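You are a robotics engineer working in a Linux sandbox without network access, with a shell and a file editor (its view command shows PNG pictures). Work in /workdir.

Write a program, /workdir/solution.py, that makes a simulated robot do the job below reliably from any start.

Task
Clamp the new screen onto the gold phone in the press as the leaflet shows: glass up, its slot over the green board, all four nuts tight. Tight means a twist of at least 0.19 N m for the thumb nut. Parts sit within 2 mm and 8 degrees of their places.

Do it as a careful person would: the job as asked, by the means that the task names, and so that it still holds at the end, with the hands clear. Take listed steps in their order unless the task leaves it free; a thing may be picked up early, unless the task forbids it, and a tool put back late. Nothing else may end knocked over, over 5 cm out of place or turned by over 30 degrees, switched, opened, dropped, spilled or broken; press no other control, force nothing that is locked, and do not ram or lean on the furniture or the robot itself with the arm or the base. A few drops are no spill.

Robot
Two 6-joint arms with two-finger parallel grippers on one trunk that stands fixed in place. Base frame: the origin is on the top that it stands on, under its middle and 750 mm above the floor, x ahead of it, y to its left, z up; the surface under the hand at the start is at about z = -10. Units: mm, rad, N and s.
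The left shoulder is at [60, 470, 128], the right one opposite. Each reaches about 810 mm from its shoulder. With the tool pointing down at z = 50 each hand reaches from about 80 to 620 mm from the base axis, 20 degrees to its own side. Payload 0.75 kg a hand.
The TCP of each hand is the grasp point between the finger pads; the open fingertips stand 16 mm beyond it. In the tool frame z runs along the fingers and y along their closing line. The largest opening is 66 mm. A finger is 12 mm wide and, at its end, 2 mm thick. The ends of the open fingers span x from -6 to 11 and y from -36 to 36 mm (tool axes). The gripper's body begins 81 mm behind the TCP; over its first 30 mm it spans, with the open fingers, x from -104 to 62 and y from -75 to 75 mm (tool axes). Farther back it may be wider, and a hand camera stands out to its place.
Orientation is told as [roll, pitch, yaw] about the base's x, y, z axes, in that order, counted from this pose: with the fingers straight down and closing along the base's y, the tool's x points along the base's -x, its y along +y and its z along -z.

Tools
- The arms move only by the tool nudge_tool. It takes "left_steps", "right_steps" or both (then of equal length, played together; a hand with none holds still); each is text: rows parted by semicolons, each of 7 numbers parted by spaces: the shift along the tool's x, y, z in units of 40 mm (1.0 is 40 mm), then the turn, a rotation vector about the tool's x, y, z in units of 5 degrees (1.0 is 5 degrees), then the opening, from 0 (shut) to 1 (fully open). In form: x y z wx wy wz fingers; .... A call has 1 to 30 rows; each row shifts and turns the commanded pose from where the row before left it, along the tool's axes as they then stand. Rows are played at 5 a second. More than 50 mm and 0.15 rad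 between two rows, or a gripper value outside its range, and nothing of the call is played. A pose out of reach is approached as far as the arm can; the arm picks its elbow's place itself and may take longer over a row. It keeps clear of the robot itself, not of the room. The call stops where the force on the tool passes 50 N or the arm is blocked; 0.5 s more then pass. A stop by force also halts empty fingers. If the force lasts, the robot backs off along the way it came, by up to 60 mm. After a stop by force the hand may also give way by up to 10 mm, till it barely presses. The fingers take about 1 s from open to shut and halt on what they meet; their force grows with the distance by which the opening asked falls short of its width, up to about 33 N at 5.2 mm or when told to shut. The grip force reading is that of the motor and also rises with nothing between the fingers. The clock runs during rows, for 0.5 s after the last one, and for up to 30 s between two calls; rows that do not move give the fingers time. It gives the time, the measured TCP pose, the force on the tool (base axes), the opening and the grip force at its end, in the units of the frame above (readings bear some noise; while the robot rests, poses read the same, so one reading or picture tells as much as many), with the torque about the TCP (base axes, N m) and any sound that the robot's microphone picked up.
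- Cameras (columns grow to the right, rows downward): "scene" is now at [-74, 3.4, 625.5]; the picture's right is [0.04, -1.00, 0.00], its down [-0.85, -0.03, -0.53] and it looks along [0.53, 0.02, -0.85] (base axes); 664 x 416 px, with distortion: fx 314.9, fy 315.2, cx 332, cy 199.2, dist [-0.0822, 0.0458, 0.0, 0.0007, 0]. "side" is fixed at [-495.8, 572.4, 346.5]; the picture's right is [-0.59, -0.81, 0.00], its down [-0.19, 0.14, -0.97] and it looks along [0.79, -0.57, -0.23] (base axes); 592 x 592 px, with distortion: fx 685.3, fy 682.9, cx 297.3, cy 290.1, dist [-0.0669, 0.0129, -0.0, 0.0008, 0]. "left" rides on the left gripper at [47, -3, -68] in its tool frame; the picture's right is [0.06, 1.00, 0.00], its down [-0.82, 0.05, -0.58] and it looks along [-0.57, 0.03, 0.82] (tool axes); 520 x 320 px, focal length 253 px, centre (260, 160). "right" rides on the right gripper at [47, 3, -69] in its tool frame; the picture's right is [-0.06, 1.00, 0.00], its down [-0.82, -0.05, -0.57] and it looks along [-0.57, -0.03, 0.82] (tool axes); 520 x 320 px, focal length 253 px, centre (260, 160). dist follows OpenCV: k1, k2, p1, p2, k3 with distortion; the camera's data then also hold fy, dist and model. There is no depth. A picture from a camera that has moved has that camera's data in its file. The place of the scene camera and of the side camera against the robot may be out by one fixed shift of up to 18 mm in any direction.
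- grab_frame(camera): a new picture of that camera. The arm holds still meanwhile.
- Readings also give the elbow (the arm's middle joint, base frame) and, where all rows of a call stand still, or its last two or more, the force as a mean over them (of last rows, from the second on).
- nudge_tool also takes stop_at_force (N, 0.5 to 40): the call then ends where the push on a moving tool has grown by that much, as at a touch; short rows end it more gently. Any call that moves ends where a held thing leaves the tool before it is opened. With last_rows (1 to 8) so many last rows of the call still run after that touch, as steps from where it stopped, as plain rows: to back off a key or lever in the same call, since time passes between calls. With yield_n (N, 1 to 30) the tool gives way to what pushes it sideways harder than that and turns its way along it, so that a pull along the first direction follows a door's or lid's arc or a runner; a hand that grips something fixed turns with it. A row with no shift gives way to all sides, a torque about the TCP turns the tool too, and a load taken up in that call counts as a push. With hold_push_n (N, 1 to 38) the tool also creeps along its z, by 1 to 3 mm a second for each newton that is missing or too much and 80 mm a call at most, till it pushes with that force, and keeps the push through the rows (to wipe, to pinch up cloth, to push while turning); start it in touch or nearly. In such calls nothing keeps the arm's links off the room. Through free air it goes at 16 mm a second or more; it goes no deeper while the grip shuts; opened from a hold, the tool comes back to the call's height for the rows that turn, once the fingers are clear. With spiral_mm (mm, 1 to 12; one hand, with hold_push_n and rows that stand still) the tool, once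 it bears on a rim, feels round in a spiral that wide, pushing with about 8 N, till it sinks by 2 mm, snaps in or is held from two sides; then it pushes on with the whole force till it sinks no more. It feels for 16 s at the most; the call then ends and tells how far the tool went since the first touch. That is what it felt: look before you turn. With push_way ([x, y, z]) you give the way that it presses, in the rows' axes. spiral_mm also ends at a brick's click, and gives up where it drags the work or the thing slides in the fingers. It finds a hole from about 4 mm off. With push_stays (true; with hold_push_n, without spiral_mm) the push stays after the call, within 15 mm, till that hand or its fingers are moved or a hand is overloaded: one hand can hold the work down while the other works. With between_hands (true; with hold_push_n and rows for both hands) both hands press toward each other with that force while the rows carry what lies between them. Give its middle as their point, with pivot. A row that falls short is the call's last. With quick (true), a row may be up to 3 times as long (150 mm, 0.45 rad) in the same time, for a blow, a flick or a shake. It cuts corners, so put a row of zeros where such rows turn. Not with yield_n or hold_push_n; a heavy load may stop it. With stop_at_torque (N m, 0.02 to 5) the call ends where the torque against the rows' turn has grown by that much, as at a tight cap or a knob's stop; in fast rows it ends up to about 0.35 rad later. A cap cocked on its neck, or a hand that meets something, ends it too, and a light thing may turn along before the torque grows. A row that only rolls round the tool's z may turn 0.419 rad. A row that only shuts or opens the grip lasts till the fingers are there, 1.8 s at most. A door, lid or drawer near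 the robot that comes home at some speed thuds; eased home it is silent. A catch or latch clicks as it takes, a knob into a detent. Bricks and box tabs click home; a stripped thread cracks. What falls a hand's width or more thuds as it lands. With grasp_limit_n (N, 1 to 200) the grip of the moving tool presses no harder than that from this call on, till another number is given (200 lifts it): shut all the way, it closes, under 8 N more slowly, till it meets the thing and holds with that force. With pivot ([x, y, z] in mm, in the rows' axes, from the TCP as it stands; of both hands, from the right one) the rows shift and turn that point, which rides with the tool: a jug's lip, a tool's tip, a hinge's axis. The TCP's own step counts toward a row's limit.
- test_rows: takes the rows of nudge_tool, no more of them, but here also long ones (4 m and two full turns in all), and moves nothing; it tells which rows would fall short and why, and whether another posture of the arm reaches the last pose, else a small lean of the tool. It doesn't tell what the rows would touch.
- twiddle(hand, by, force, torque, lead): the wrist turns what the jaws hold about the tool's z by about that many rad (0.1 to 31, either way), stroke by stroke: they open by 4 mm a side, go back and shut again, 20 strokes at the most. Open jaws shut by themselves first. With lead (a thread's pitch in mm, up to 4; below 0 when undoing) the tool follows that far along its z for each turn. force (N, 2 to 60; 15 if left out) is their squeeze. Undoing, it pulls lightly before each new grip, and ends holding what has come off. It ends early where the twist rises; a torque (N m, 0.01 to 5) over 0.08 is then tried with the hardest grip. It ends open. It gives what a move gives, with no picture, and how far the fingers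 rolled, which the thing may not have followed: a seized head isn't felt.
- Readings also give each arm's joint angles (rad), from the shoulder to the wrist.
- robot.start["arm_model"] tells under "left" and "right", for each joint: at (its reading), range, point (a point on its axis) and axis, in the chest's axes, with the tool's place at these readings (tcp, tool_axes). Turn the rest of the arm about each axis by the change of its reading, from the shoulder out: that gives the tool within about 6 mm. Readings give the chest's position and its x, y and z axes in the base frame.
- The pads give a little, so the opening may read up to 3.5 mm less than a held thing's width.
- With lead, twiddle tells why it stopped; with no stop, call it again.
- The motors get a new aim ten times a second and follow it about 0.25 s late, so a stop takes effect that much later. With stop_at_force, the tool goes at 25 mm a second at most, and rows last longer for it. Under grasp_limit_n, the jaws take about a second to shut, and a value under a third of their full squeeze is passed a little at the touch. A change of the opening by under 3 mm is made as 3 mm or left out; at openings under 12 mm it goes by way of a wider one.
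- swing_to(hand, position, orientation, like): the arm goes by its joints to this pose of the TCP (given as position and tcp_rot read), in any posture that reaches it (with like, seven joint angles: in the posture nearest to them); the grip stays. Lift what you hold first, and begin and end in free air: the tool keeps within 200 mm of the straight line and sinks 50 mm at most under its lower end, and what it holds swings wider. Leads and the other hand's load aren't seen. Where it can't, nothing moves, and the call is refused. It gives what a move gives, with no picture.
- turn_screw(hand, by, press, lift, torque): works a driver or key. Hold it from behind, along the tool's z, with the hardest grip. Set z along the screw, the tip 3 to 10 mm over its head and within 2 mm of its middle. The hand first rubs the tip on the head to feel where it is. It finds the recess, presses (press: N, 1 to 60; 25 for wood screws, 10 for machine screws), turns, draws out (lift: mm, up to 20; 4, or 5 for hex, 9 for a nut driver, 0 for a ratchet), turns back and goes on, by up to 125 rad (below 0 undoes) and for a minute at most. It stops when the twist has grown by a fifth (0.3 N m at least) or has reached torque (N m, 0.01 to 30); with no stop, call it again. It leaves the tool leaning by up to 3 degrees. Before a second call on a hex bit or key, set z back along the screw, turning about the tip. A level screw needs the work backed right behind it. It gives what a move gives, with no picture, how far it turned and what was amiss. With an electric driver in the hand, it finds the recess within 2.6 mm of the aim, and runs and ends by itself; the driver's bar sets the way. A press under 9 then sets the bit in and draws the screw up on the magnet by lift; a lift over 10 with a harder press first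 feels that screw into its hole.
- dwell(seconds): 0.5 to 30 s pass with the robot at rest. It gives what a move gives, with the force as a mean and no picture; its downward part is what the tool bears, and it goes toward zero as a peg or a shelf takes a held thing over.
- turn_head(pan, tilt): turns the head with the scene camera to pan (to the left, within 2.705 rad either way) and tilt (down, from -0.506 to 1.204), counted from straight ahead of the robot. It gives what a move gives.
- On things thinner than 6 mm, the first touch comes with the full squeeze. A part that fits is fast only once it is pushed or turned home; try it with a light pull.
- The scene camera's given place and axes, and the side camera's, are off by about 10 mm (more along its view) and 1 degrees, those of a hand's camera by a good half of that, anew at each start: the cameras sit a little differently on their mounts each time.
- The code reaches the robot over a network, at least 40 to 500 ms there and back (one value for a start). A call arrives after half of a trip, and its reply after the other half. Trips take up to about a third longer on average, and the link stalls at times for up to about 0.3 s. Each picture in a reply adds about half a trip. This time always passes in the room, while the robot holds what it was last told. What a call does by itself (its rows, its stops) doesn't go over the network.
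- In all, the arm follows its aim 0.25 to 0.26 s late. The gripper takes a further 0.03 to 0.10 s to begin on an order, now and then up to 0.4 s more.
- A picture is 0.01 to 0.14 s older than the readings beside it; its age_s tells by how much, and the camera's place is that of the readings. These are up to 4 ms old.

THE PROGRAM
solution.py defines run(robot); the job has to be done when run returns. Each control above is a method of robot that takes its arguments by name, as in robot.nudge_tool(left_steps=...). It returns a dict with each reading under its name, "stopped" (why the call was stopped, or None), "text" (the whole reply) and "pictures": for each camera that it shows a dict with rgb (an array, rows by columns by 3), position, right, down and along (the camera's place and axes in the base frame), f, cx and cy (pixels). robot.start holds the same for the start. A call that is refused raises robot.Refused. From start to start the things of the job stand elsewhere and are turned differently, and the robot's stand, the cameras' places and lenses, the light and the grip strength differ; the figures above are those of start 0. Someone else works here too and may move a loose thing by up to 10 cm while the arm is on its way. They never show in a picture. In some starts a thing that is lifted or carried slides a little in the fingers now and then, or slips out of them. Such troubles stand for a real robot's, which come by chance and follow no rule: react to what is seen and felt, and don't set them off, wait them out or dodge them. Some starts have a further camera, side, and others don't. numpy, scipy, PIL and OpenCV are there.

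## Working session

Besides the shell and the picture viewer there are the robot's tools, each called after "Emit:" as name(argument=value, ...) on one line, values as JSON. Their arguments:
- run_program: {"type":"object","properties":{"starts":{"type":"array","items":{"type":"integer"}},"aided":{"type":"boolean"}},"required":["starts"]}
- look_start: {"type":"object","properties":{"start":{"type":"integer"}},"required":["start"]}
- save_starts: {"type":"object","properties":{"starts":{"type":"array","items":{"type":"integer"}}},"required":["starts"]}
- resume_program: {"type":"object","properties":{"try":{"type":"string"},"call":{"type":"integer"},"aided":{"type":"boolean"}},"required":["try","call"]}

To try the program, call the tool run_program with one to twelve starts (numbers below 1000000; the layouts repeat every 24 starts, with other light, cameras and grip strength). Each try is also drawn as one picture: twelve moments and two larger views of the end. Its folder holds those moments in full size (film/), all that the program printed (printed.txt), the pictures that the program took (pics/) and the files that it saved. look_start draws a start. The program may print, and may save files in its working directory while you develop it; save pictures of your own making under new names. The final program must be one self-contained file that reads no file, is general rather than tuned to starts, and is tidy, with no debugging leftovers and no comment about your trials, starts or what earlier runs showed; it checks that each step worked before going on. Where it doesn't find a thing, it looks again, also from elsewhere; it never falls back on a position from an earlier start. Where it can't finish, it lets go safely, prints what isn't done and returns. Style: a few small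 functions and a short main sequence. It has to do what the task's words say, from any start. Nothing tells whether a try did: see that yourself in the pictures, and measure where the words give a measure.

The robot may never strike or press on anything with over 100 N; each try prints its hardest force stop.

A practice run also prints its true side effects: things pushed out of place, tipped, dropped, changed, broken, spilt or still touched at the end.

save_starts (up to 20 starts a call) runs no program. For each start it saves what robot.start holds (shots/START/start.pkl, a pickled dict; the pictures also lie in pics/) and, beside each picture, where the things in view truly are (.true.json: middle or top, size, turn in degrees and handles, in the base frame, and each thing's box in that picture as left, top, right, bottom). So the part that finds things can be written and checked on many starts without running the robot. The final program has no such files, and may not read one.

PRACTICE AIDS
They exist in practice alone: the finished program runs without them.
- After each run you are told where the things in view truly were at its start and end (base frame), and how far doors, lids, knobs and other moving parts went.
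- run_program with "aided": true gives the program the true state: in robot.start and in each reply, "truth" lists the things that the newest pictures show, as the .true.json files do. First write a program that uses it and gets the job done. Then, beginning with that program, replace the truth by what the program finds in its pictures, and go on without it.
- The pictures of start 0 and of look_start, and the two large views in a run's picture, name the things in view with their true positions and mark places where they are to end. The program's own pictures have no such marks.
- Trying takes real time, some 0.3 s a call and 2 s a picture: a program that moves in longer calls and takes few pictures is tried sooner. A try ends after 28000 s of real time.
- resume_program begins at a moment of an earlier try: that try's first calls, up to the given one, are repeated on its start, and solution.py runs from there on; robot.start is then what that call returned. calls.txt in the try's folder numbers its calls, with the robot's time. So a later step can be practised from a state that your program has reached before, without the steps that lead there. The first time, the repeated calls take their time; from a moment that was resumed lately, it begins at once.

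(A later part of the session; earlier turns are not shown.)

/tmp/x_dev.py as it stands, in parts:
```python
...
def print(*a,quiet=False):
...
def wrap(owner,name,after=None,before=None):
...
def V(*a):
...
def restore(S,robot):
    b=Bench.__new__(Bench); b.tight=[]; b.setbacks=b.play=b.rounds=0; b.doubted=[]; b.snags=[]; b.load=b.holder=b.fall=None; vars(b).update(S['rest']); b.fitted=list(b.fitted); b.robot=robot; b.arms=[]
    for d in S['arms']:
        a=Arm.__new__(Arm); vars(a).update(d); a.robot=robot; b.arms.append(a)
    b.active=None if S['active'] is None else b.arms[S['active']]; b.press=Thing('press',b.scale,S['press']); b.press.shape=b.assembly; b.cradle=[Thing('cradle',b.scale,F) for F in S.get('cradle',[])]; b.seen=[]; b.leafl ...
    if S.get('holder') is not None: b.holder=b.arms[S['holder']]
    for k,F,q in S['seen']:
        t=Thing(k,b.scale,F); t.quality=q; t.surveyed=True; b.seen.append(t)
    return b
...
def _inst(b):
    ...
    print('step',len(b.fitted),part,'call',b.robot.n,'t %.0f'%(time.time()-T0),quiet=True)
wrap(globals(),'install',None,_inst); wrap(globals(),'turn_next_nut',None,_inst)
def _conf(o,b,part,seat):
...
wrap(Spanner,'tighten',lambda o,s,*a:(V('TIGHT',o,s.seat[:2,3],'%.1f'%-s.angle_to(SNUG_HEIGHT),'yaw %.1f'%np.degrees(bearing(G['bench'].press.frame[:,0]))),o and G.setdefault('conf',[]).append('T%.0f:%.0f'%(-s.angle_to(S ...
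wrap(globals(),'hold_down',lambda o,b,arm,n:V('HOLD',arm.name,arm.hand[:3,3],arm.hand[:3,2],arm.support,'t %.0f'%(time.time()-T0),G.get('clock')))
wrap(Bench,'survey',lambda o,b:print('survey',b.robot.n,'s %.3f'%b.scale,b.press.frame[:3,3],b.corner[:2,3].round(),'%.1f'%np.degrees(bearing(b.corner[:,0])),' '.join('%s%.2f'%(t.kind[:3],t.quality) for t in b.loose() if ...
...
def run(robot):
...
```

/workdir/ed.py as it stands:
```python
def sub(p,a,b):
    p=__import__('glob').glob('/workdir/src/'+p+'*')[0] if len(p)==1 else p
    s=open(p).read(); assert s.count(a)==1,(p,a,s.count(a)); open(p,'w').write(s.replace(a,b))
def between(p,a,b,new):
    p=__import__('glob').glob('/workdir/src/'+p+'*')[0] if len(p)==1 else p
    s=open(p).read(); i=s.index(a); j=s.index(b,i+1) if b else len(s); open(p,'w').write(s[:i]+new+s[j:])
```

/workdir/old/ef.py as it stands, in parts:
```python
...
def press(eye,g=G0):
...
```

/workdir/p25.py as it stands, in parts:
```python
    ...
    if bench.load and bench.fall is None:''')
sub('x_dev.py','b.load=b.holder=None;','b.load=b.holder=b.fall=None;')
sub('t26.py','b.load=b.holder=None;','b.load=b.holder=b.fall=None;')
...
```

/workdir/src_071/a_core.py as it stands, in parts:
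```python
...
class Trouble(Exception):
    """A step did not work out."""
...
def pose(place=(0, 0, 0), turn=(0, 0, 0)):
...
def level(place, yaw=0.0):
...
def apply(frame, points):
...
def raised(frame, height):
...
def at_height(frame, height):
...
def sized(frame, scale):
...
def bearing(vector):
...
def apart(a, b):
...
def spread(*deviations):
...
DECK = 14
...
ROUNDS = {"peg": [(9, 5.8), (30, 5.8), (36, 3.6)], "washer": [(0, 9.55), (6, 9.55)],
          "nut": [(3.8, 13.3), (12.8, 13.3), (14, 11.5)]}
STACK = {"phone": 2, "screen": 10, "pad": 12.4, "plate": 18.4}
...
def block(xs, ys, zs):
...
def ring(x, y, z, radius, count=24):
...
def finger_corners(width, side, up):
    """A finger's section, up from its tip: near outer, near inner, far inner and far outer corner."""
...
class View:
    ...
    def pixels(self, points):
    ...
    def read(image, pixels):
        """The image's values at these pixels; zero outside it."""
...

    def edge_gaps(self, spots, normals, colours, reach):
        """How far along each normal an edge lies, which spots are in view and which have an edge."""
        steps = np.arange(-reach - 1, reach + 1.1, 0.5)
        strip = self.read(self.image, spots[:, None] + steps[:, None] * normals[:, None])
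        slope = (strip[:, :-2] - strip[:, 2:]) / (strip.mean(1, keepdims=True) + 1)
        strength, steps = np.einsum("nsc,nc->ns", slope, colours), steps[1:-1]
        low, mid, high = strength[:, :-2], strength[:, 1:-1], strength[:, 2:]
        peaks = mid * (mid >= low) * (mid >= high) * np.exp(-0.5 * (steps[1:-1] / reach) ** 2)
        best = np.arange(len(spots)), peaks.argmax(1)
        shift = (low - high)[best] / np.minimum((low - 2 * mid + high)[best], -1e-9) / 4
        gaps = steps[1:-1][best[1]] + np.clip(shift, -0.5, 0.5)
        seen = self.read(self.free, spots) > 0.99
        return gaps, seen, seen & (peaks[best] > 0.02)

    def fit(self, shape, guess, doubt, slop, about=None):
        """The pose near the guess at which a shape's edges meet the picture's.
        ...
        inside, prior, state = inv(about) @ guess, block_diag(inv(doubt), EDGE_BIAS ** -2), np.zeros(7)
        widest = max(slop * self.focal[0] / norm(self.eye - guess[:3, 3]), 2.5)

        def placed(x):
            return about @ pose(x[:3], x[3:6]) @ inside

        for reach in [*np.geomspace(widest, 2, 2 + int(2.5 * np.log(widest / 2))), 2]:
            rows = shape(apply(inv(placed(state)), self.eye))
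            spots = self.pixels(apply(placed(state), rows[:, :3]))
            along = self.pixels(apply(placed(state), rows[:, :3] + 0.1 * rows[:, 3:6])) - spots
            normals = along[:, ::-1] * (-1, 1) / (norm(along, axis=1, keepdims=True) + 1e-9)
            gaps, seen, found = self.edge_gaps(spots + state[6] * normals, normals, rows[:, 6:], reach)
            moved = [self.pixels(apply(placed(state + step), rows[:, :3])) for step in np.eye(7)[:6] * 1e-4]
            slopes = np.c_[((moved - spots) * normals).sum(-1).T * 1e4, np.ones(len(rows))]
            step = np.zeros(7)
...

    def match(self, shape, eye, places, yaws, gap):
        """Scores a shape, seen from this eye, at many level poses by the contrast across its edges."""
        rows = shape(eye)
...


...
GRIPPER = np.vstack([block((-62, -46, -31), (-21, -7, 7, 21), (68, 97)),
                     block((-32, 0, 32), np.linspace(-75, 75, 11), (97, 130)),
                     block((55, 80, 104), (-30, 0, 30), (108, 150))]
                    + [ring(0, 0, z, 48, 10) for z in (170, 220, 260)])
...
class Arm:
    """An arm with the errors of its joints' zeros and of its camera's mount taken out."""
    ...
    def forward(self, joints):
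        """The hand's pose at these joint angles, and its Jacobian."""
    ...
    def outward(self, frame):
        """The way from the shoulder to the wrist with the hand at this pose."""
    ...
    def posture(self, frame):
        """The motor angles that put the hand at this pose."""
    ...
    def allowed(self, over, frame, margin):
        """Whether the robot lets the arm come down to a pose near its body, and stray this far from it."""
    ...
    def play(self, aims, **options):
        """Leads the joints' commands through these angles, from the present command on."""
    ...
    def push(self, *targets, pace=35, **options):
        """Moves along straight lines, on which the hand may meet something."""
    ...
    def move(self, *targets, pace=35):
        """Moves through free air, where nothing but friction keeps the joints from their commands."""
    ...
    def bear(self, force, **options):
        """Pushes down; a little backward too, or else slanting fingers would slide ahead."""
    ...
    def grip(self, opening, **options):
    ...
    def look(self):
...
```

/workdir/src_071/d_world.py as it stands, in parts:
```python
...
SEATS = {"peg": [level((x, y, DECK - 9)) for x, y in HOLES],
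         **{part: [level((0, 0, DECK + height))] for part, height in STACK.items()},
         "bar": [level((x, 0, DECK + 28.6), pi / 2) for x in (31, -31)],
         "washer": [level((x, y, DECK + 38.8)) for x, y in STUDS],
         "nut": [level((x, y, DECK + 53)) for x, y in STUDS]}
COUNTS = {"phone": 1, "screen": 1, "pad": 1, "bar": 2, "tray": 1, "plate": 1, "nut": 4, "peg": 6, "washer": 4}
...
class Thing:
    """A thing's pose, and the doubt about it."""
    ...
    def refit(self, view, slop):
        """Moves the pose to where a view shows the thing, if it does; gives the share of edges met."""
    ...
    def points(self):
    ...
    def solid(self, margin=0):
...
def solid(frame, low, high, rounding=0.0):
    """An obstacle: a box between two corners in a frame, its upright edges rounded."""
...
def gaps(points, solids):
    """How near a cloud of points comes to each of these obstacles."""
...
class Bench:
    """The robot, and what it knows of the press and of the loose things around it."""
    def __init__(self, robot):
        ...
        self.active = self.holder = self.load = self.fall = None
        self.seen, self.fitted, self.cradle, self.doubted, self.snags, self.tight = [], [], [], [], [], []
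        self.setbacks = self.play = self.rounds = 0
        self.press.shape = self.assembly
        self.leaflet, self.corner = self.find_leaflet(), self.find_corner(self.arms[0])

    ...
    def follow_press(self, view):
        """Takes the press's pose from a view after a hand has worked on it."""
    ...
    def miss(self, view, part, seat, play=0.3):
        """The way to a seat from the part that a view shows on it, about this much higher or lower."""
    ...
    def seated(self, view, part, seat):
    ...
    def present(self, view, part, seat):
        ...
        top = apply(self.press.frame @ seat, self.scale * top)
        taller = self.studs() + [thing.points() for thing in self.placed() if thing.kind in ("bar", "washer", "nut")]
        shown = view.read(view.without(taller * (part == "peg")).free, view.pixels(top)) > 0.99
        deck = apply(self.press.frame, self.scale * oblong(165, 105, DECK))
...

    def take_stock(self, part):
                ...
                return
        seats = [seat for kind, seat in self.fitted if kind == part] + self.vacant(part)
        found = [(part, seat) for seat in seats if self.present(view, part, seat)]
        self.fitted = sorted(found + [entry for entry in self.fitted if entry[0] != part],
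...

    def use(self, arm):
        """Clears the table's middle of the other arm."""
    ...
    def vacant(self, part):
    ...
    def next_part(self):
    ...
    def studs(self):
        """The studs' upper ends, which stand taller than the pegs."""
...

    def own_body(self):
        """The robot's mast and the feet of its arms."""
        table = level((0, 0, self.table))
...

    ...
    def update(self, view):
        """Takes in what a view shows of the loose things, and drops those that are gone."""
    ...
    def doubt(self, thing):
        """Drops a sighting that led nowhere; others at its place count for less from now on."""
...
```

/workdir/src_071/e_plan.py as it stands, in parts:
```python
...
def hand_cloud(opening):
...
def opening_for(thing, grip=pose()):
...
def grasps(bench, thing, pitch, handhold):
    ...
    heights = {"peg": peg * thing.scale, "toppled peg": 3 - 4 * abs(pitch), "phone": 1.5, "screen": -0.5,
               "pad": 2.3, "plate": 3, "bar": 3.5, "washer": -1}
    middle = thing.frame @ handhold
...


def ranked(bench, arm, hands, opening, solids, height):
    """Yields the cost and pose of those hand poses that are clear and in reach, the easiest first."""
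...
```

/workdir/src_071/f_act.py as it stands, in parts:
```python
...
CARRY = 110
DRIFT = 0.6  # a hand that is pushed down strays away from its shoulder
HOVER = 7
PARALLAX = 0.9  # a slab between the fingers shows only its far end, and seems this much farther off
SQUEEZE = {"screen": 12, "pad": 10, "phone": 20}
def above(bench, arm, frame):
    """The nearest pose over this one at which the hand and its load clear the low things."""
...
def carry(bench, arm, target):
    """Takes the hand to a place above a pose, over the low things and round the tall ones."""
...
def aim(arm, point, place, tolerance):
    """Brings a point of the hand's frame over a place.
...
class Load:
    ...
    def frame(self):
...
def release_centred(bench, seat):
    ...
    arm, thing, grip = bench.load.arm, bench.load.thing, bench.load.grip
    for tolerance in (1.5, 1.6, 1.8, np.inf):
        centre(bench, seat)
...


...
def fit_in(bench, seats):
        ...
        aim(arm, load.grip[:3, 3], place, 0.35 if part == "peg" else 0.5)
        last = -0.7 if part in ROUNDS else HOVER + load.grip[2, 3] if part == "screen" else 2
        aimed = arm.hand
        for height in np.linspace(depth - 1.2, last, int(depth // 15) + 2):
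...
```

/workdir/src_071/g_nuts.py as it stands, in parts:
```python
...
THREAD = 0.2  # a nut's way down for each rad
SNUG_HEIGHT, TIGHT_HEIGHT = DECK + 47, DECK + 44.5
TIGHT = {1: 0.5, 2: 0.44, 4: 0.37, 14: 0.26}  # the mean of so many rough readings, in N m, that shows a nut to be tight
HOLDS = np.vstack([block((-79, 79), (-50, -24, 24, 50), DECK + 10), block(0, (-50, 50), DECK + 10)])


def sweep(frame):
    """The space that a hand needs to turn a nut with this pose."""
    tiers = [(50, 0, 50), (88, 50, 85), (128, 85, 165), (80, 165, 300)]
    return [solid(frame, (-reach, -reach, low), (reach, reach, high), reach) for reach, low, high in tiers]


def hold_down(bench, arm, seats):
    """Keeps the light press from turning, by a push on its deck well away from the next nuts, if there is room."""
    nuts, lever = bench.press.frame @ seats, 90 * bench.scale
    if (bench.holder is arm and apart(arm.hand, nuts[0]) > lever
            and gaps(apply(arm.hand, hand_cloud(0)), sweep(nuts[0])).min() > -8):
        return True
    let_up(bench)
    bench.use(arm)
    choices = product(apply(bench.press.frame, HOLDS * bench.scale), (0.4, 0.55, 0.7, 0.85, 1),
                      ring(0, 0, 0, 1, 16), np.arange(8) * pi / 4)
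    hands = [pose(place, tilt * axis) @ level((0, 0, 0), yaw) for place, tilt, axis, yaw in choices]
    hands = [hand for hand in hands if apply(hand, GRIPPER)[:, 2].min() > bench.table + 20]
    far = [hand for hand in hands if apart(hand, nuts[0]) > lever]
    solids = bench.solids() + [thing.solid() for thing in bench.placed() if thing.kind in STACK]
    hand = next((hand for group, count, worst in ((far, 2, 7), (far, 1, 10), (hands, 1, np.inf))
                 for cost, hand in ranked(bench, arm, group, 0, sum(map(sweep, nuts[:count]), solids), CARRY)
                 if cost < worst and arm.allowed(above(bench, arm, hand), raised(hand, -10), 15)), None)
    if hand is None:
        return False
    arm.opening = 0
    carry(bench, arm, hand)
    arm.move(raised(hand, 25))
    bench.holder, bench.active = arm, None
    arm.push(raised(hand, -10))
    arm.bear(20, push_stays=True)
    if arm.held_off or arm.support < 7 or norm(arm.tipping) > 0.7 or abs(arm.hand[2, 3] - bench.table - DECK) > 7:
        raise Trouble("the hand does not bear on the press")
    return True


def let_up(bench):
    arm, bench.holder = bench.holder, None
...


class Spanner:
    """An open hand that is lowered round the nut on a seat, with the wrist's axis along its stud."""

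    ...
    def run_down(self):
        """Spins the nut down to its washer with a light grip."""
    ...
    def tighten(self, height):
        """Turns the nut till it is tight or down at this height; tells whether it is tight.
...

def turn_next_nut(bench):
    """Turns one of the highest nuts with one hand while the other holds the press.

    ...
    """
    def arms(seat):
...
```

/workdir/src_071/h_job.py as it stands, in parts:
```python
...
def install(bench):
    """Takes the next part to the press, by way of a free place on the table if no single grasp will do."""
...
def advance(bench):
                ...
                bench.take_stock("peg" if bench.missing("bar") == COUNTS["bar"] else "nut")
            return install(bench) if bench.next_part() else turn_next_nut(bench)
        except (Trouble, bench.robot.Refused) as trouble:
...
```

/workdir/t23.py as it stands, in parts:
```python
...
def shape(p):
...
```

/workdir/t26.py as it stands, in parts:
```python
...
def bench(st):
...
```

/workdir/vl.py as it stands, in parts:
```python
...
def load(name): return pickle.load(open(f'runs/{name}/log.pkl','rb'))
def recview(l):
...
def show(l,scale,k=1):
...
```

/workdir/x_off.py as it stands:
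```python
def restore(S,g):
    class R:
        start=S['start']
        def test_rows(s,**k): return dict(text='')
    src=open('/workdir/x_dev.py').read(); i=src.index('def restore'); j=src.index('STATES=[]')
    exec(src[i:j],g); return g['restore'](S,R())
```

```bash
cd /workdir; cat > p30.py <<'E'
from ed import *
sub('f','PARALLAX = 0.9 ','PARALLAX = 1.7 ')
sub('f','(1.5, 1.6, 1.8, np.inf)','(1.25, 1.4, 1.6, np.inf)')
sub('e','"bar": 3.5,','"bar": 4,')
sub('f','''        last = -0.7 if part in ROUNDS else HOVER + load.grip[2, 3] if part == "screen" else 2
''','''        tips = apply(inv(load.grip), finger_corners(0, 1, 0))[:, 2].min()
        last = -0.7 if part in ROUNDS else max(2, HOVER - tips) if part in ("screen", "bar") else 2
''')
sub('f','HOVER = 7\n','HOVER = 7  # fingertips that open on the stack would drag it along\n')
sub('d','''        seats = [seat for kind, seat in self.fitted if kind == part] + self.vacant(part)
''','''        if self.next_part() == "washer":  # one that has slipped may well have fallen onto its stud
            self.fitted += [("washer", seat) for seat in self.vacant("washer") if self.seated(view, "washer", seat)]
        seats = [seat for kind, seat in self.fitted if kind == part] + self.vacant(part)
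''')
sub('d','''        taller = self.studs() + [thing.points() for thing in self.placed() if thing.kind in ("bar", "washer", "nut")]
        shown = view.read(view.without(taller * (part == "peg")).free''','''        shown = view.read(view.without(self.clamps() * (part == "peg")).free''')
sub('d','''    def own_body(self):
''','''    def clamps(self):
        return self.studs() + [thing.points() for thing in self.placed() if thing.kind in ("bar", "washer", "nut")]

    def own_body(self):
''')
sub('d','''        self.seen, self.fitted, self.cradle, self.doubted, self.snags, self.tight = [], [], [], [], [], []
        self.setbacks = self.play = self.rounds = 0
''','''        self.seen, self.fitted, self.cradle, self.doubted, self.snags = [], [], [], [], []
        self.tight, self.shifts = [], []
        self.setbacks = self.play = self.rounds = 0
''')
s=open('src/g_nuts.py').read()
a,b,c,d=s.index('def sweep'),s.index('def let_up'),s.index('def turn_next_nut'),s.index('class Spanner')
head=s[:a].replace('DECK + 47, DECK + 44.5\n','DECK + 47.75, DECK + 44.5\nLEAD = 0.45  # how far one pair of nuts goes ahead of the other\n').replace('block((-79, 79), (-50, -24, 24, 50), DECK + 10)','block((-80, 80), (-51, -24, 24, 51), DECK + 10)')
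new1='''def sweep(frame):
    """The space that a hand needs to turn a nut with this pose."""
    tiers = [(50, 0, 50), (86, 50, 85), (126, 85, 165), (80, 165, 300)]
    return [solid(frame, (-reach, -reach, low), (reach, reach, high), reach) for reach, low, high in tiers]


def teams(bench, nuts):
    """The arms that reach all these nuts, the nearer one first, each with the other arm."""
    reach = np.array([[norm(arm.outward(nut)) for nut in nuts] for arm in bench.arms])
    return [(bench.arms[index], bench.arms[1 - index]) for index in np.argsort(reach.max(1))
            if reach[index].max() <= max(585, reach.min(0).max())]


def find_hold(bench, arm, nuts, lever, worst):
    """A pose for the hand on the deck, at least this far from the nuts and clear of the hand that turns them."""
    places = [place for place in apply(bench.press.frame, HOLDS * bench.scale)
              if all(apart(pose(place), nut) > lever for nut in nuts)]
    choices = product(places, (0.4, 0.55, 0.7, 0.76, 0.85, 1), ring(0, 0, 0, 1, 32), np.arange(8) * pi / 4)
    hands = [pose(place, tilt * axis) @ level((0, 0, 0), yaw) for place, tilt, axis, yaw in choices]
    hands = [hand for hand in hands if apply(hand, GRIPPER)[:, 2].min() > bench.table + 20]
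    solids = bench.solids() + [thing.solid() for thing in bench.placed() if thing.kind in STACK]
    return next((hand for cost, hand in ranked(bench, arm, hands, 0, sum(map(sweep, nuts), solids), CARRY)
                 if cost < worst and arm.allowed(above(bench, arm, hand), raised(hand, -10), 15)), None)


def take_hold(bench, arm, hand):
    arm.opening = 0
    carry(bench, arm, hand)
    arm.move(raised(hand, 25))
    bench.holder, bench.active = arm, None
    arm.push(raised(hand, -10))
    arm.bear(20, push_stays=True)
    if arm.held_off or arm.support < 7 or norm(arm.tipping) > 0.7 or abs(arm.hand[2, 3] - bench.table - DECK) > 7:
        raise Trouble("the hand does not bear on the press")


'''
new2='''def hold_down(bench, seats):
    """Keeps the light press from turning, by a push on its deck if there is room; gives the arm that is left.

    One hold serves for all these seats where it can, and else for the first one.
    """
    for count, lever, worst in ((2, 90 * bench.scale, 12), (1, 90 * bench.scale, 10), (1, 0, np.inf)):
        nuts = bench.press.frame @ seats[:count]
        for arm, other in teams(bench, nuts):
            if bench.holder is other and all(apart(other.hand, nut) > lever for nut in nuts):
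                if gaps(apply(other.hand, hand_cloud(0)), sum(map(sweep, nuts), [])).min() > -7:
                    return arm
        let_up(bench)
        for arm, other in teams(bench, nuts) * (bench.setbacks < 5):
            bench.use(other)
            hand = find_hold(bench, other, nuts, lever, worst - 3 * (count - 1) * bench.setbacks)
            if hand is not None:
                take_hold(bench, other, hand)
                return arm
    return teams(bench, nuts)[0][0]


'''
new3='''def plate_shift(bench):
    """How far along the press the plate lies off its seat; infinite if the hand's camera does not show it."""
    view = bench.active.look()
    bench.follow_press(view)
    return -float(bench.miss(view.without(bench.clamps()), "plate", dict(bench.fitted)["plate"])[0])


def turn_nut(bench, height, seat, *later):
    """Turns a nut till it is tight or down at this height, with one hand while the other holds the press."""
    arm = hold_down(bench, [seat, *later])
    spanner = Spanner(bench, arm, seat)
    if height >= SNUG_HEIGHT:
        spanner.run_down()
    elif spanner.tighten(height):
        bench.tight.append(seat)
    bench.play += spanner.play
    if len(bench.tight) == COUNTS["nut"] and bench.play > 0.5 * 2 ** bench.rounds:
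        bench.tight, bench.play, bench.rounds = [seat], 0, bench.rounds + 1
    arm.grip(opening_for(spanner.nut))
    arm.move(above(bench, arm, level(arm.hand[:3, 3], bearing((bench.press.frame - arm.hand)[:, 3]))))
    bench.shifts.append(plate_shift(bench))


def stop_creep(bench, pair):
    """Watches whether the stack creeps toward one bar, and if so turns the other bar's nut further."""
    for _ in range(2):
        if bench.tight:
            return
        bench.robot.dwell(seconds=7)
        creep = plate_shift(bench) - bench.shifts[-1]
        if not 0.12 < abs(creep) < 1:
            return
        seat = min(pair, key=lambda seat: seat[0, 3] * creep)
        turn_nut(bench, seat[2, 3] / bench.scale - 0.3, seat)


def turn_next_pair(bench):
    """Turns the highest nut and the one across the press from it.

    The two pairs go down in turn, each a little ahead of the other, since a slanting plate squeezes
    the screen out. The stack creeps toward the bar that meets it first, so the nut that draws it to
    the middle goes first. One nut's pull can slacken another, so all are tried again till none has play.
    """
    seats = [seat for part, seat in bench.fitted if part == "nut" and all(seat is not done for done in bench.tight)]
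    top = max(seats, key=lambda seat: seat[2, 3])
    pair, others = ([seat for seat in seats if side * np.prod(seat[:2, 3] * top[:2, 3]) > 0] for side in (1, -1))
    height = max((seat[2, 3] for seat in others), default=top[2, 3] - 1) / bench.scale - LEAD
    if top[2, 3] / bench.scale > SNUG_HEIGHT + 0.3:
        height = SNUG_HEIGHT
    shift = sum(filter(np.isfinite, bench.shifts[-4:]))
    due = [seat for seat in pair if seat[2, 3] / bench.scale > height + 0.15]
    due.sort(key=lambda seat: seat[0, 3] * shift)
    for index in range(len(due)):
        turn_nut(bench, height, *due[index:])
    if height < SNUG_HEIGHT:
        stop_creep(bench, pair)
'''
open('src/g_nuts.py','w').write(head+new1+s[b:d]+new2+s[d:c]+new3)
sub('h','''            return install(bench) if bench.next_part() else turn_next_nut(bench)''','''            if bench.next_part():
                install(bench)
            elif len(bench.tight) < COUNTS["nut"]:
                turn_next_pair(bench)
            return''')
sub('x_dev.py',"wrap(globals(),'turn_next_nut',None,_inst)","wrap(globals(),'turn_nut',None,lambda b,*a:_inst(b))\nwrap(globals(),'plate_shift',lambda o,b:(print('  SHIFT',G['robot'].n,sys._getframe(2).f_code.co_name,'%.2f'%o,G.get('clock'),quiet=True),sys._getframe(2).f_code.co_name=='stop_creep' and .12<abs(o-b.shifts[-1]) and G.setdefault('conf',[]).append('C%.2f'%(o-b.shifts[-1]))))")
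sub('x_dev.py',"wrap(globals(),'hold_down',","wrap(globals(),'take_hold',")
sub('x_dev.py',"b.tight=[]; b.setbacks","b.tight=[]; b.shifts=[]; b.setbacks")
sub('t26.py',"b.tight=[];","b.tight=[];b.shifts=[];")
sub('t26.py',"        tests=0\n","        tests=0\n        def dwell(s,**k): pass\n")
E
python p30.py && ./mk && python lint.py; cat > t52.py <<'E'
# smoke test of the nut phase with a fake robot
from t26 import *
import t_load
from multiprocessing import Pool
g=Arm.forward.__globals__
S={}
def send(s,rows,aim,options):
    b=S['b']; s.joints=aim.copy(); s.lead=np.zeros(6); s.width=max(s.opening,25); s.stopped=None; s.support=12*('hold_push_n' in options); S['n']+=1; s.verdicts={}
    sp=S.get('sp'); s.torque=.7*(sp is not None and s.opening==0 and sp.seat[2,3]/b.scale<DECK+46.1)
    if 'hold_push_n' in options: s.joints=s.posture(at_height(s.hand,b.table+DECK))
class FV:
    def without(s,*a): return s
Arm.send=send; Arm.snap=Arm.look=lambda s:FV(); Thing.refit=lambda *a:1; Bench.take_stock=lambda *a:0
Bench.miss=lambda *a:np.array([np.random.choice([.5]*8+[.3,np.inf]),0,0])
oi=Spanner.__init__
def init(s,b,arm,seat): S['sp']=s; S['log'].append(arm.name[0]+'+-'[int(seat[0,3]<0)]+'+-'[int(seat[1,3]<0)]+'!'*(b.holder is None)); oi(s,b,arm,seat)
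Spanner.__init__=init
oh=g['take_hold']; g['take_hold']=lambda *a:(S['log'].append('|'),oh(*a))
g['print']=lambda *a:S['log'].append(str(a[0])[:40])
def go(st):
    g['Bench']=Bench; S['b']=b=bench(st); b.seen=[]; b.fitted=[(p,sized(s,b.scale)) for p in SEATS for s in SEATS[p]]; b.active=b.arms[0]; b.robot.Refused=KeyError; S.update(n=0,log=[],sp=None)
    g['Bench']=lambda r:b; t0=time.time(); run(b.robot); return '%d %d %.0fs %s'%(st,S['n'],time.time()-t0,''.join(S['log']))
for o in Pool(2).map(go,range(24)): print(o)
E
time python t52.py
```

```text
1958 solution.py
undefined top z
undefined top x
undefined top y
undefined top part
undefined top height
undefined top steep
undefined top turn
undefined top kind
undefined top size
undefined top self
long []
0 557 10s |r++r--|l+-l-+|r++r--|l+-l-+|r++r--|l+-l-+|r++r--r++|l+-l-+The screen is clamped and all four nuts 
1 556 7s |r++r--|r+-r-+|r++r--|r+-r-+|r++r--|r+-r-+|r++r--r++|r+-r-+The screen is clamped and all four nuts 
2 580 13s |l++l--|r+-r-+|l++l--|r+-r-+|l++l--|r+-r-+|l++l--l++|r+-r-+The screen is clamped and all four nuts 
3 574 18s |l++l--|l+-|l-+l++l--|l+-|l-+l-+l-+|l++l--|l+-|l++l--l++|l+-|l-+The screen is clamped and all four nuts 
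4 560 10s |r++r--|r+-r-+|r++r--|r+-r-+|r++r--|r+-r-+|r++r--r++|r+-r-+The screen is clamped and all four nuts 
5 626 13s |r++r--|r+-r-+|r++r--|l+-l-+|r++r--|l+-l-+|r++r--r++|l+-l-+The screen is clamped and all four nuts 
6 598 11s |r++r--|r+-r-+|r++r--r++|r+-r-+|r++r--|r+-r-+|r++r--r++|r+-r-+The screen is clamped and all four nuts 
7 596 10s |r++r--|r+-r-+|r++r--r++|r+-r-+r-+|r++r--|r+-r-+|r++r--|r+-r-+r++The screen is clamped and all four nuts 
8 571 12s |r++r--|r+-r-+|r++r--|l+-l-+|r++r--|l+-l-+|r++r--r++|l+-l-+The screen is clamped and all four nuts 
9 572 8s |r++r--|r+-r-+|r++r--r++|r+-r-+r-+r+-|r++r--|r+-r-+|r++r--r+-The screen is clamped and all four nuts 
10 564 10s |l++l--|l+-l-+|l++l--|l+-l-+|l++l--|l+-l-+|l++l--l++|l+-l-+The screen is clamped and all four nuts 
11 588 15s |r++r--|r+-r-+|r++r--|r+-r-+|r++r--|r+-|r-+|r++r--r++|r+-|r-+The screen is clamped and all four nuts 
12 567 10s |r++r--|l+-l-+|r++r--r++|l+-l-+|r++r--|l+-l-+|r++r--r++|l+-l-+The screen is clamped and all four nuts 
13 577 10s |r++r--|r+-r-+|r++r--|r+-r-+r-+|r++r--|r+-r-+|r++r--r++|r+-r-+The screen is clamped and all four nuts 
14 545 9s |r++r--|r+-r-+|r++r--|r+-r-+|r++r--|r+-r-+|r++r--r++|r+-r-+The screen is clamped and all four nuts 
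15 563 12s |r++r--|r+-r-+|r++r--|r+-r-+|r++r--|r+-r-+|r++r--r++|r+-r-+The screen is clamped and all four nuts 
16 581 11s |r++r--|r+-r-+|r++r--|r+-r-+|r++r--|r+-r-+|r++r--r++|r+-r-+The screen is clamped and all four nuts 
17 576 11s |r++r--|r+-r-+|r++r--|r+-r-+|r++r--|r+-r-+|r++r--r++|r+-r-+The screen is clamped and all four nuts 
18 555 10s |r++r--|l+-l-+|r++r--|l+-l-+|r++r--|l+-l-+|r++r--r++|l+-l-+The screen is clamped and all four nuts 
19 604 13s |r++r--|l+-l-+|r++r--r++|l+-l-+l+-|r++r--|l+-l-+|r++r--|l+-l-+|r++The screen is clamped and all four nuts 
20 596 15s |l++l--|l+-l-+|r++r--|r+-r-+|r++r--|r+-r-+|r++r--r++|r+-r-+The screen is clamped and all four nuts 
21 571 11s |r++r--|r+-r-+|r++r--|r+-r-+|r++r--|r+-r-+|r++r--r++|r+-r-+The screen is clamped and all four nuts 
22 592 14s |r++r--|l+-l-+|r++r--r++|l+-l-+|r++r--r--|l+-l-+|r++|l--|l+-l-+The screen is clamped and all four nuts 
23 542 10s |r++r--|r+-r-+|r++r--|r+-r-+|r++r--|r+-r-+|r++r--r++|r+-r-+The screen is clamped and all four nuts 
real	2m23.821s
user	4m30.766s
sys	0m0.135s
```

```bash
cd /workdir; cat > t142.py <<'E'
# repeatability of plate_shift under grain; washer false positives; holder gaps in use
from vl import *
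import x_off,glob
from multiprocessing import Pool
def noisy(l,s):
    l=dict(l); p=dict(l['pic']); im=cv2.imdecode(p['rgb'],1) if p['rgb'].ndim<3 else p['rgb']
    p['rgb']=cv2.imencode('.png',np.uint8(np.clip(im+np.random.randn(*im.shape)*s,0,255)))[1]; l['pic']=p; return recview(l)
def go(r):
    D=load(r); d=[]; gp=[]; prev=None; wf=[]
    for S in D['states']:
        n=len(S['rest']['fitted'])
        if 12<=n<16:
            B=x_off.restore(S,globals())
            for l in [l for l in D['log'] if l['n']<=S['n']][-1:]: wf+=[B.seated(recview(l),'washer',s) for s in B.vacant('washer')]
        if n<20: continue
        B=x_off.restore(S,globals()); l=[l for l in D['log'] if l['n']<=S['n']][-1]; o=[]
        if len(d)<10:
            for k in range(2):
                v=noisy(l,3); B.active.look=lambda:v; o.append(plate_shift(B))
            d.append(o[1]-o[0])
        seats=[s for k,s in B.fitted if k=='nut']
        if prev is not None and B.holder:
            s=max(zip(prev,seats),key=lambda p:p[0][2,3]-p[1][2,3])[1]; gp.append(gaps(apply(B.holder.hand,hand_cloud(0)),sweep(B.press.frame@s)).min())
        prev=seats
    return '%s d %s gap %s wf %d/%d'%(r,' '.join('%.2f'%abs(x) for x in d),np.sort(gp)[:3].round(),sum(wf),len(wf))
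for o in Pool(2).map(go,[r[5:] for r in sorted(glob.glob('runs/071*'))]): print(o)
D=load('071_start155'); S=D['states'][-1]; B=x_off.restore(S,globals())
print([[bool(B.seated(recview(l),'washer',s)) for s in B.vacant('washer')] for l in D['log'] if l['by']=='find_press'][-12:])
E
time python t142.py
```

```text
071_start148 d 0.05 0.00 0.02 0.02 0.02 0.06 0.10 0.02 0.06 0.04 gap [17. 18. 18.] wf 0/10
071_start150 d 0.06 0.03 0.05 0.04 0.08 0.05 0.03 0.02 0.07 0.02 gap [-4.  4. 14.] wf 0/10
071_start153 d 0.64 0.08 0.02 0.15 0.03 0.11 0.06 0.13 0.08 0.09 gap [11. 15. 15.] wf 0/10
071_start154 d 0.12 0.14 0.07 0.19 0.05 0.06 0.07 0.10 0.12 0.17 gap [ 2.  9. 10.] wf 0/10
071_start155 d  gap [] wf 11/21
071_start157 d 0.20 0.06 0.03 0.02 0.12 0.00 0.01 0.03 0.40 0.03 gap [14. 15. 15.] wf 0/10
071_start159 d 0.01 0.02 0.04 0.05 0.01 0.12 0.06 0.15 0.07 0.03 gap [12. 12. 13.] wf 0/10
071_start161 d 0.05 0.17 0.14 0.11 0.00 0.02 0.09 0.04 0.01 0.02 gap [17. 18. 18.] wf 0/10
071_start162 d 0.13 0.04 0.10 0.05 0.04 0.04 0.07 0.09 0.09 0.15 gap [ 9.  9. 12.] wf 0/10
071_start163 d 0.03 0.02 0.01 0.02 0.01 0.08 0.08 0.05 0.03 0.07 gap [ 7.  7. 10.] wf 0/10
071_start165 d 0.08 0.07 0.27 0.03 0.03 0.12 0.47 0.10 0.13 0.02 gap [13. 14. 14.] wf 0/10
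071_start166 d 0.18 0.45 0.05 0.02 0.05 0.04 0.06 0.09 0.16 0.01 gap [12. 13. 17.] wf 0/10
[[False], [True], [True], [True], [True], [True], [True], [True], [True], [True], [True], [True]]
real	0m15.491s
user	0m27.040s
sys	0m0.706s
```

```bash
cd /workdir; cat > t143.py <<'E'
from vl import *
import x_off,glob
from multiprocessing import Pool
def noisy(l,s):
    l=dict(l); p=dict(l['pic']); im=cv2.imdecode(p['rgb'],1) if p['rgb'].ndim<3 else p['rgb']
    p['rgb']=cv2.imencode('.png',np.uint8(np.clip(im+np.random.randn(*im.shape)*s,0,255)))[1]; l['pic']=p; return recview(l)
def diff(V,thing,axis):
    rows=thing.shape(apply(inv(thing.frame),V[0].eye)); P=apply(thing.frame,rows[:,:3]); spots=V[0].pixels(P)
    along=V[0].pixels(apply(thing.frame,rows[:,:3]+.1*rows[:,3:6]))-spots; N=along[:,::-1]*(-1,1)/(norm(along,axis=1,keepdims=True)+1e-9)
    (a,_,fa),(b,_,fb)=(v.edge_gaps(spots,N,rows[:,6:],2) for v in V); k=((V[0].pixels(P+axis)-spots)*N).sum(1); ok=fa&fb&(abs(k)>.6*abs(k).max())
    return np.median(((b-a)/k)[ok]) if ok.any() else np.nan
def go(r):
    D=load(r); d=[]
    for S in [S for S in D['states'] if len(S['rest']['fitted'])==20][1:13]:
        B=x_off.restore(S,globals()); l=[l for l in D['log'] if l['n']<=S['n']][-1]; V=[noisy(l,3) for k in range(2)]; seat=dict(B.fitted)['plate']; o=[]
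        B.follow_press(V[0]); W=[v.without(B.clamps()) for v in V]
        o.append(np.diff([B.miss(v,'plate',seat)[0] for v in W])[0]); o.append(np.diff([B.miss(v,'plate',seat,.01)[0] for v in W])[0])
        t=Thing('plate',B.scale,B.press.frame@seat); t.doubt[2,2]=.1; t.refit(W[0],5)
        o.append(np.diff([(inv(t.frame)@v.fit(t.shape,t.frame,spread(1,1,.01,1e-4,1e-4,1e-4),1)[0])[0,3] for v in W])[0])
        o.append(np.diff([(inv(B.press.frame)@v.fit(B.press.shape,B.press.frame,spread(1,1,.01,1e-4,1e-4,1e-4),1)[0])[0,3] for v in V])[0])
        o.append(diff(W,t,t.frame[:3,0])); d.append(o)
    return np.reshape(d,(-1,5))
d=abs(np.vstack(Pool(2).map(go,[r[5:] for r in sorted(glob.glob('runs/071*'))]))); np.set_printoptions(precision=3); print(len(d),np.nanpercentile(d,[50,80,90,97],axis=0),np.isnan(d).mean(0))
E
time python t143.py 2>&1 | tail -8
```

```text
/workdir/t143.py:11: RuntimeWarning: divide by zero encountered in divide
  return np.median(((b-a)/k)[ok]) if ok.any() else np.nan
/workdir/t143.py:11: RuntimeWarning: divide by zero encountered in divide
  return np.median(((b-a)/k)[ok]) if ok.any() else np.nan
132 [[0.014 0.012 0.014 0.031 0.01 ]
 [0.029 0.026 0.036 0.066 0.022]
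 [0.04  0.035 0.055 0.08  0.038]
 [0.073 0.063 0.099 0.116 0.071]] [0. 0. 0. 0. 0.]
real	0m16.271s
user	0m28.453s
sys	0m0.299s
```

```bash
cd /workdir; cat > p31.py <<'E'
from ed import *
sub('a','''    def edge_gaps(self, spots, normals, colours, reach):
''','''    def project(self, frame, rows):
        """Where the edges of a shape with this pose lie in the picture, and their normals there."""
        spots = self.pixels(apply(frame, rows[:, :3]))
        along = self.pixels(apply(frame, rows[:, :3] + 0.1 * rows[:, 3:6])) - spots
        return spots, along[:, ::-1] * (-1, 1) / (norm(along, axis=1, keepdims=True) + 1e-9)

    def edge_gaps(self, spots, normals, colours, reach):
''')
sub('a','''            spots = self.pixels(apply(placed(state), rows[:, :3]))
            along = self.pixels(apply(placed(state), rows[:, :3] + 0.1 * rows[:, 3:6])) - spots
            normals = along[:, ::-1] * (-1, 1) / (norm(along, axis=1, keepdims=True) + 1e-9)
''','''            spots, normals = self.project(placed(state), rows)
''')
sub('a','''    def match(self, shape, eye, places, yaws, gap):
''','''    def drift(self, later, shape, frame):
        """How far a shape has crept along its x in a later view from the same place, if its ends show."""
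        rows = shape(apply(inv(frame), self.eye))
        spots, normals = self.project(frame, rows)
        slopes = ((self.project(frame @ pose((1, 0, 0)), rows)[0] - spots) * normals).sum(1)
        before, after = (view.edge_gaps(spots, normals, rows[:, 6:], 2) for view in (self, later))
        good = before[2] & after[2] & (abs(slopes) > 0.5 * abs(slopes).max())
        return np.median((after[0] - before[0])[good] / slopes[good]) if good.sum() > 4 else np.nan

    def match(self, shape, eye, places, yaws, gap):
''')
s=open('src/g_nuts.py').read()
a,b=s.index('def plate_shift'),s.index('def turn_nut')
s=s[:a]+'''def see_plate(bench):
    """Notes how far along the press the plate lies off its seat; gives the plate and the view past the clamps."""
    view = bench.active.look()
    bench.follow_press(view)
    view, plate = view.without(bench.clamps()), next(thing for thing in bench.placed() if thing.kind == "plate")
    plate.doubt[2, 2] = 0.1
    if plate.refit(view, 5):
        bench.shifts.append((inv(bench.press.frame) @ plate.frame)[0, 3])
    return plate, view


'''+s[b:]
s=s.replace('    bench.shifts.append(plate_shift(bench))\n','    see_plate(bench)\n')
s=s.replace('''        bench.robot.dwell(seconds=7)
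        creep = plate_shift(bench) - bench.shifts[-1]
        if not 0.12 < abs(creep) < 1:
''','''        plate, view = see_plate(bench)
        bench.robot.dwell(seconds=7)
        later = bench.active.look()
        creep = view.drift(later, plate.shape, level(plate.frame[:3, 3], yaw))
        if not 0.11 < abs(creep) < 1:
''').replace('''        creep = view.drift(later, plate.shape, level(plate.frame[:3, 3], yaw))
''','''        drifts = [view.drift(later, thing.shape, thing.frame) * thing.frame[:3, 0] for thing in (plate, bench.press)]
        creep = (drifts[0] - drifts[1]) @ bench.press.frame[:3, 0]
''')
open('src/g_nuts.py','w').write(s)
s=open('x_dev.py').read(); a=s.index("wrap(globals(),'plate_shift'"); b=s.index('\n',a)
s=s[:a]+"""wrap(globals(),'see_plate',lambda o,b:print('  SHIFT',G['robot'].n,(inv(b.press.frame)@o[0].frame)[:2,3],G.get('clock'),[round(float(s[2,3]/b.scale-DECK),2) for k,s in sorted(b.fitted,key=lambda e:(-e[1][0,3],-e[1][1,3])) if k=='nut'],quiet=True))
wrap(View,'drift',lambda o,v,l,s,F:print('  DRIFT %.2f'%(o*F[:3,0]@G['bench'].press.frame[:3,0]),quiet=True))
wrap(globals(),'turn_nut',None,lambda *a:sys._getframe(2).f_code.co_name=='stop_creep' and G.setdefault('conf',[]).append('C'))"""+s[b:]
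open('x_dev.py','w').write(s)
sub('t52.py',"    def without(s,*a): return s\n","    def without(s,*a): return s\n    def drift(s,*a): return np.random.choice([0]*8+[.3,np.nan])\n")
sub('t52.py','range(24)','(3,19)')
E
python p31.py && ./mk && python lint.py | grep -v "undefined top"; cat > t143.py <<'E'
from vl import *
import x_off,glob
from multiprocessing import Pool
def noisy(l,s,dx=0):
    l=dict(l); p=dict(l['pic']); im=cv2.imdecode(p['rgb'],1) if p['rgb'].ndim<3 else p['rgb']
    if dx: im=cv2.warpAffine(im,np.float32([[1,0,dx],[0,1,dx]]),im.shape[1::-1])
    p['rgb']=cv2.imencode('.png',np.uint8(np.clip(im+np.random.randn(*im.shape)*s,0,255)))[1]; l['pic']=p; return recview(l)
def go(r):
    D=load(r); d=[]
    for S in [S for S in D['states'] if len(S['rest']['fitted'])==20][1:9]:
        B=x_off.restore(S,globals()); B.shifts=[]; l=[l for l in D['log'] if l['n']<=S['n']][-1]; B.active.look=lambda:noisy(l,3)
        plate,view=see_plate(B); o=[]
        for dx in (0,.3):
            later=noisy(l,3,dx); a,b=[view.drift(later, t.shape, t.frame) * t.frame[:3, 0]@B.press.frame[:3,0] for t in (plate, B.press)]; o+=[a,b,a-b]
        d.append(o)
    return np.reshape(d,(-1,6))
d=abs(np.vstack(Pool(2).map(go,[r[5:] for r in sorted(glob.glob('runs/071*'))]))); np.set_printoptions(precision=3); print(len(d),np.nanpercentile(d,[50,80,90,97],axis=0),np.isnan(d).mean(0))
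E
python t143.py 2>&1 | tail -5; python t52.py
```

```text
1978 solution.py
long []
88 [[0.009 0.032 0.036 0.168 0.128 0.095]
 [0.02  0.056 0.064 0.312 0.232 0.182]
 [0.03  0.084 0.101 0.353 0.301 0.213]
 [0.04  0.143 0.176 0.393 0.375 0.283]] [0.011 0.    0.011 0.011 0.    0.011]
3 580 20s |l++l--|l+-|l-+l++l--|l+-|l-+l-+|l++l--|l+-|l-+|l++l--l++|l+-|l-+The screen is clamped and all four nuts 
19 564 11s |r++r--|l+-l-+|r++r--|l+-l-+|r++r--|l+-l-+|r++r--r++|l+-l-+The screen is clamped and all four nuts 
```

```bash
cd /workdir; python - <<'E'
from ed import *
sub('a','''        good = before[2] & after[2] & (abs(slopes) > 0.5 * abs(slopes).max())
''','''        telling = abs(slopes) * before[2] * after[2]
        good = telling > 0.4 * telling.max()
''')
E
./mk; python t143.py 2>&1 | tail -4; printf 'def run(robot):\n    return\n' > solution.py
```

```text
1979 solution.py
88 [[0.008 0.043 0.043 0.182 0.11  0.087]
 [0.02  0.085 0.077 0.318 0.207 0.188]
 [0.028 0.111 0.128 0.349 0.279 0.227]
 [0.037 0.148 0.152 0.394 0.351 0.331]] [0. 0. 0. 0. 0. 0.]
```

Emit:
resume_program(try="071_start155", call=1)

```text
start 155: the program ran to its end; ended at 4 s after 0 calls; force stops 0; side effects: none; picture: runs/072_start155/film.png
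truly, at the start (base frame, mm): press base middle [286.0, -55.0, 34.0], turned -96.0 degrees; brass peg middle [372.0, 201.0, 17.0], turned 140.0 degrees; brass peg middle [434.0, 183.0, 17.0], turned 23.0 degrees; brass peg middle [361.0, 324.0, 17.0], turned -31.0 degrees; brass peg middle [421.0, 240.0, 17.0], turned 142.0 degrees; brass peg middle [167.0, -65.0, 17.0], turned 153.0 degrees; brass peg middle [360.0, 274.0, 17.0], turned 95.0 degrees; gold phone middle [288.0, -218.0, 3.0], turned 174.0 degrees; new screen middle [363.0, -332.0, 11.0], turned -13.0 degrees; blue rubber pad middle [236.0, -452.0, 2.0], turned -129.0 degrees; pressure plate middle [521.0, -481.0, 4.0], turned 35.0 degrees; red clamp bar middle [134.0, -165.0, 4.0], turned 156.0 degrees; red clamp bar middle [425.0, -146.0, 4.0], turned 161.0 degrees; yellow washer middle [395.0, -233.0, 2.0], turned 33.0 degrees; yellow washer middle [392.0, -38.0, 2.0], turned 37.0 degrees; yellow washer middle [444.0, 29.0, 2.0], turned 151.0 degrees
truly, at the end (base frame, mm): press base middle [286.0, -55.0, 34.0], turned -96.0 degrees; brass peg middle [372.0, 201.0, 17.0], turned 140.0 degrees; brass peg middle [434.0, 183.0, 17.0], turned 23.0 degrees; brass peg middle [361.0, 324.0, 17.0], turned -31.0 degrees; brass peg middle [421.0, 240.0, 17.0], turned 142.0 degrees; brass peg middle [167.0, -65.0, 17.0], turned 153.0 degrees; brass peg middle [360.0, 274.0, 17.0], turned 95.0 degrees; gold phone middle [288.0, -218.0, 3.0], turned 174.0 degrees; new screen middle [363.0, -332.0, 11.0], turned -13.0 degrees; blue rubber pad middle [236.0, -452.0, 2.0], turned -129.0 degrees; pressure plate middle [521.0, -481.0, 4.0], turned 35.0 degrees; red clamp bar middle [134.0, -165.0, 4.0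], turned 156.0 degrees; red clamp bar middle [425.0, -146.0, 4.0], turned 161.0 degrees; yellow washer middle [395.0, -233.0, 2.0], turned 33.0 degrees; yellow washer middle [392.0, -38.0, 2.0], turned 37.0 degrees; yellow washer middle [444.0, 29.0, 2.0], turned 151.0 degrees
```

```bash
cd /workdir; sed -i 's/good = telling > 0.4 \* telling.max()/good = telling > 0.6 * telling.max()/' src/a_core.py; rm -rf src_073; cp -r src src_073; ./dev "stop=99,limit=6300"; mkdir -p /tmp/chk; cd /tmp/chk; python -c "
exec(open('/workdir/solution.py').read()); print('loads')"
```

```text
2102 solution.py
loads
```

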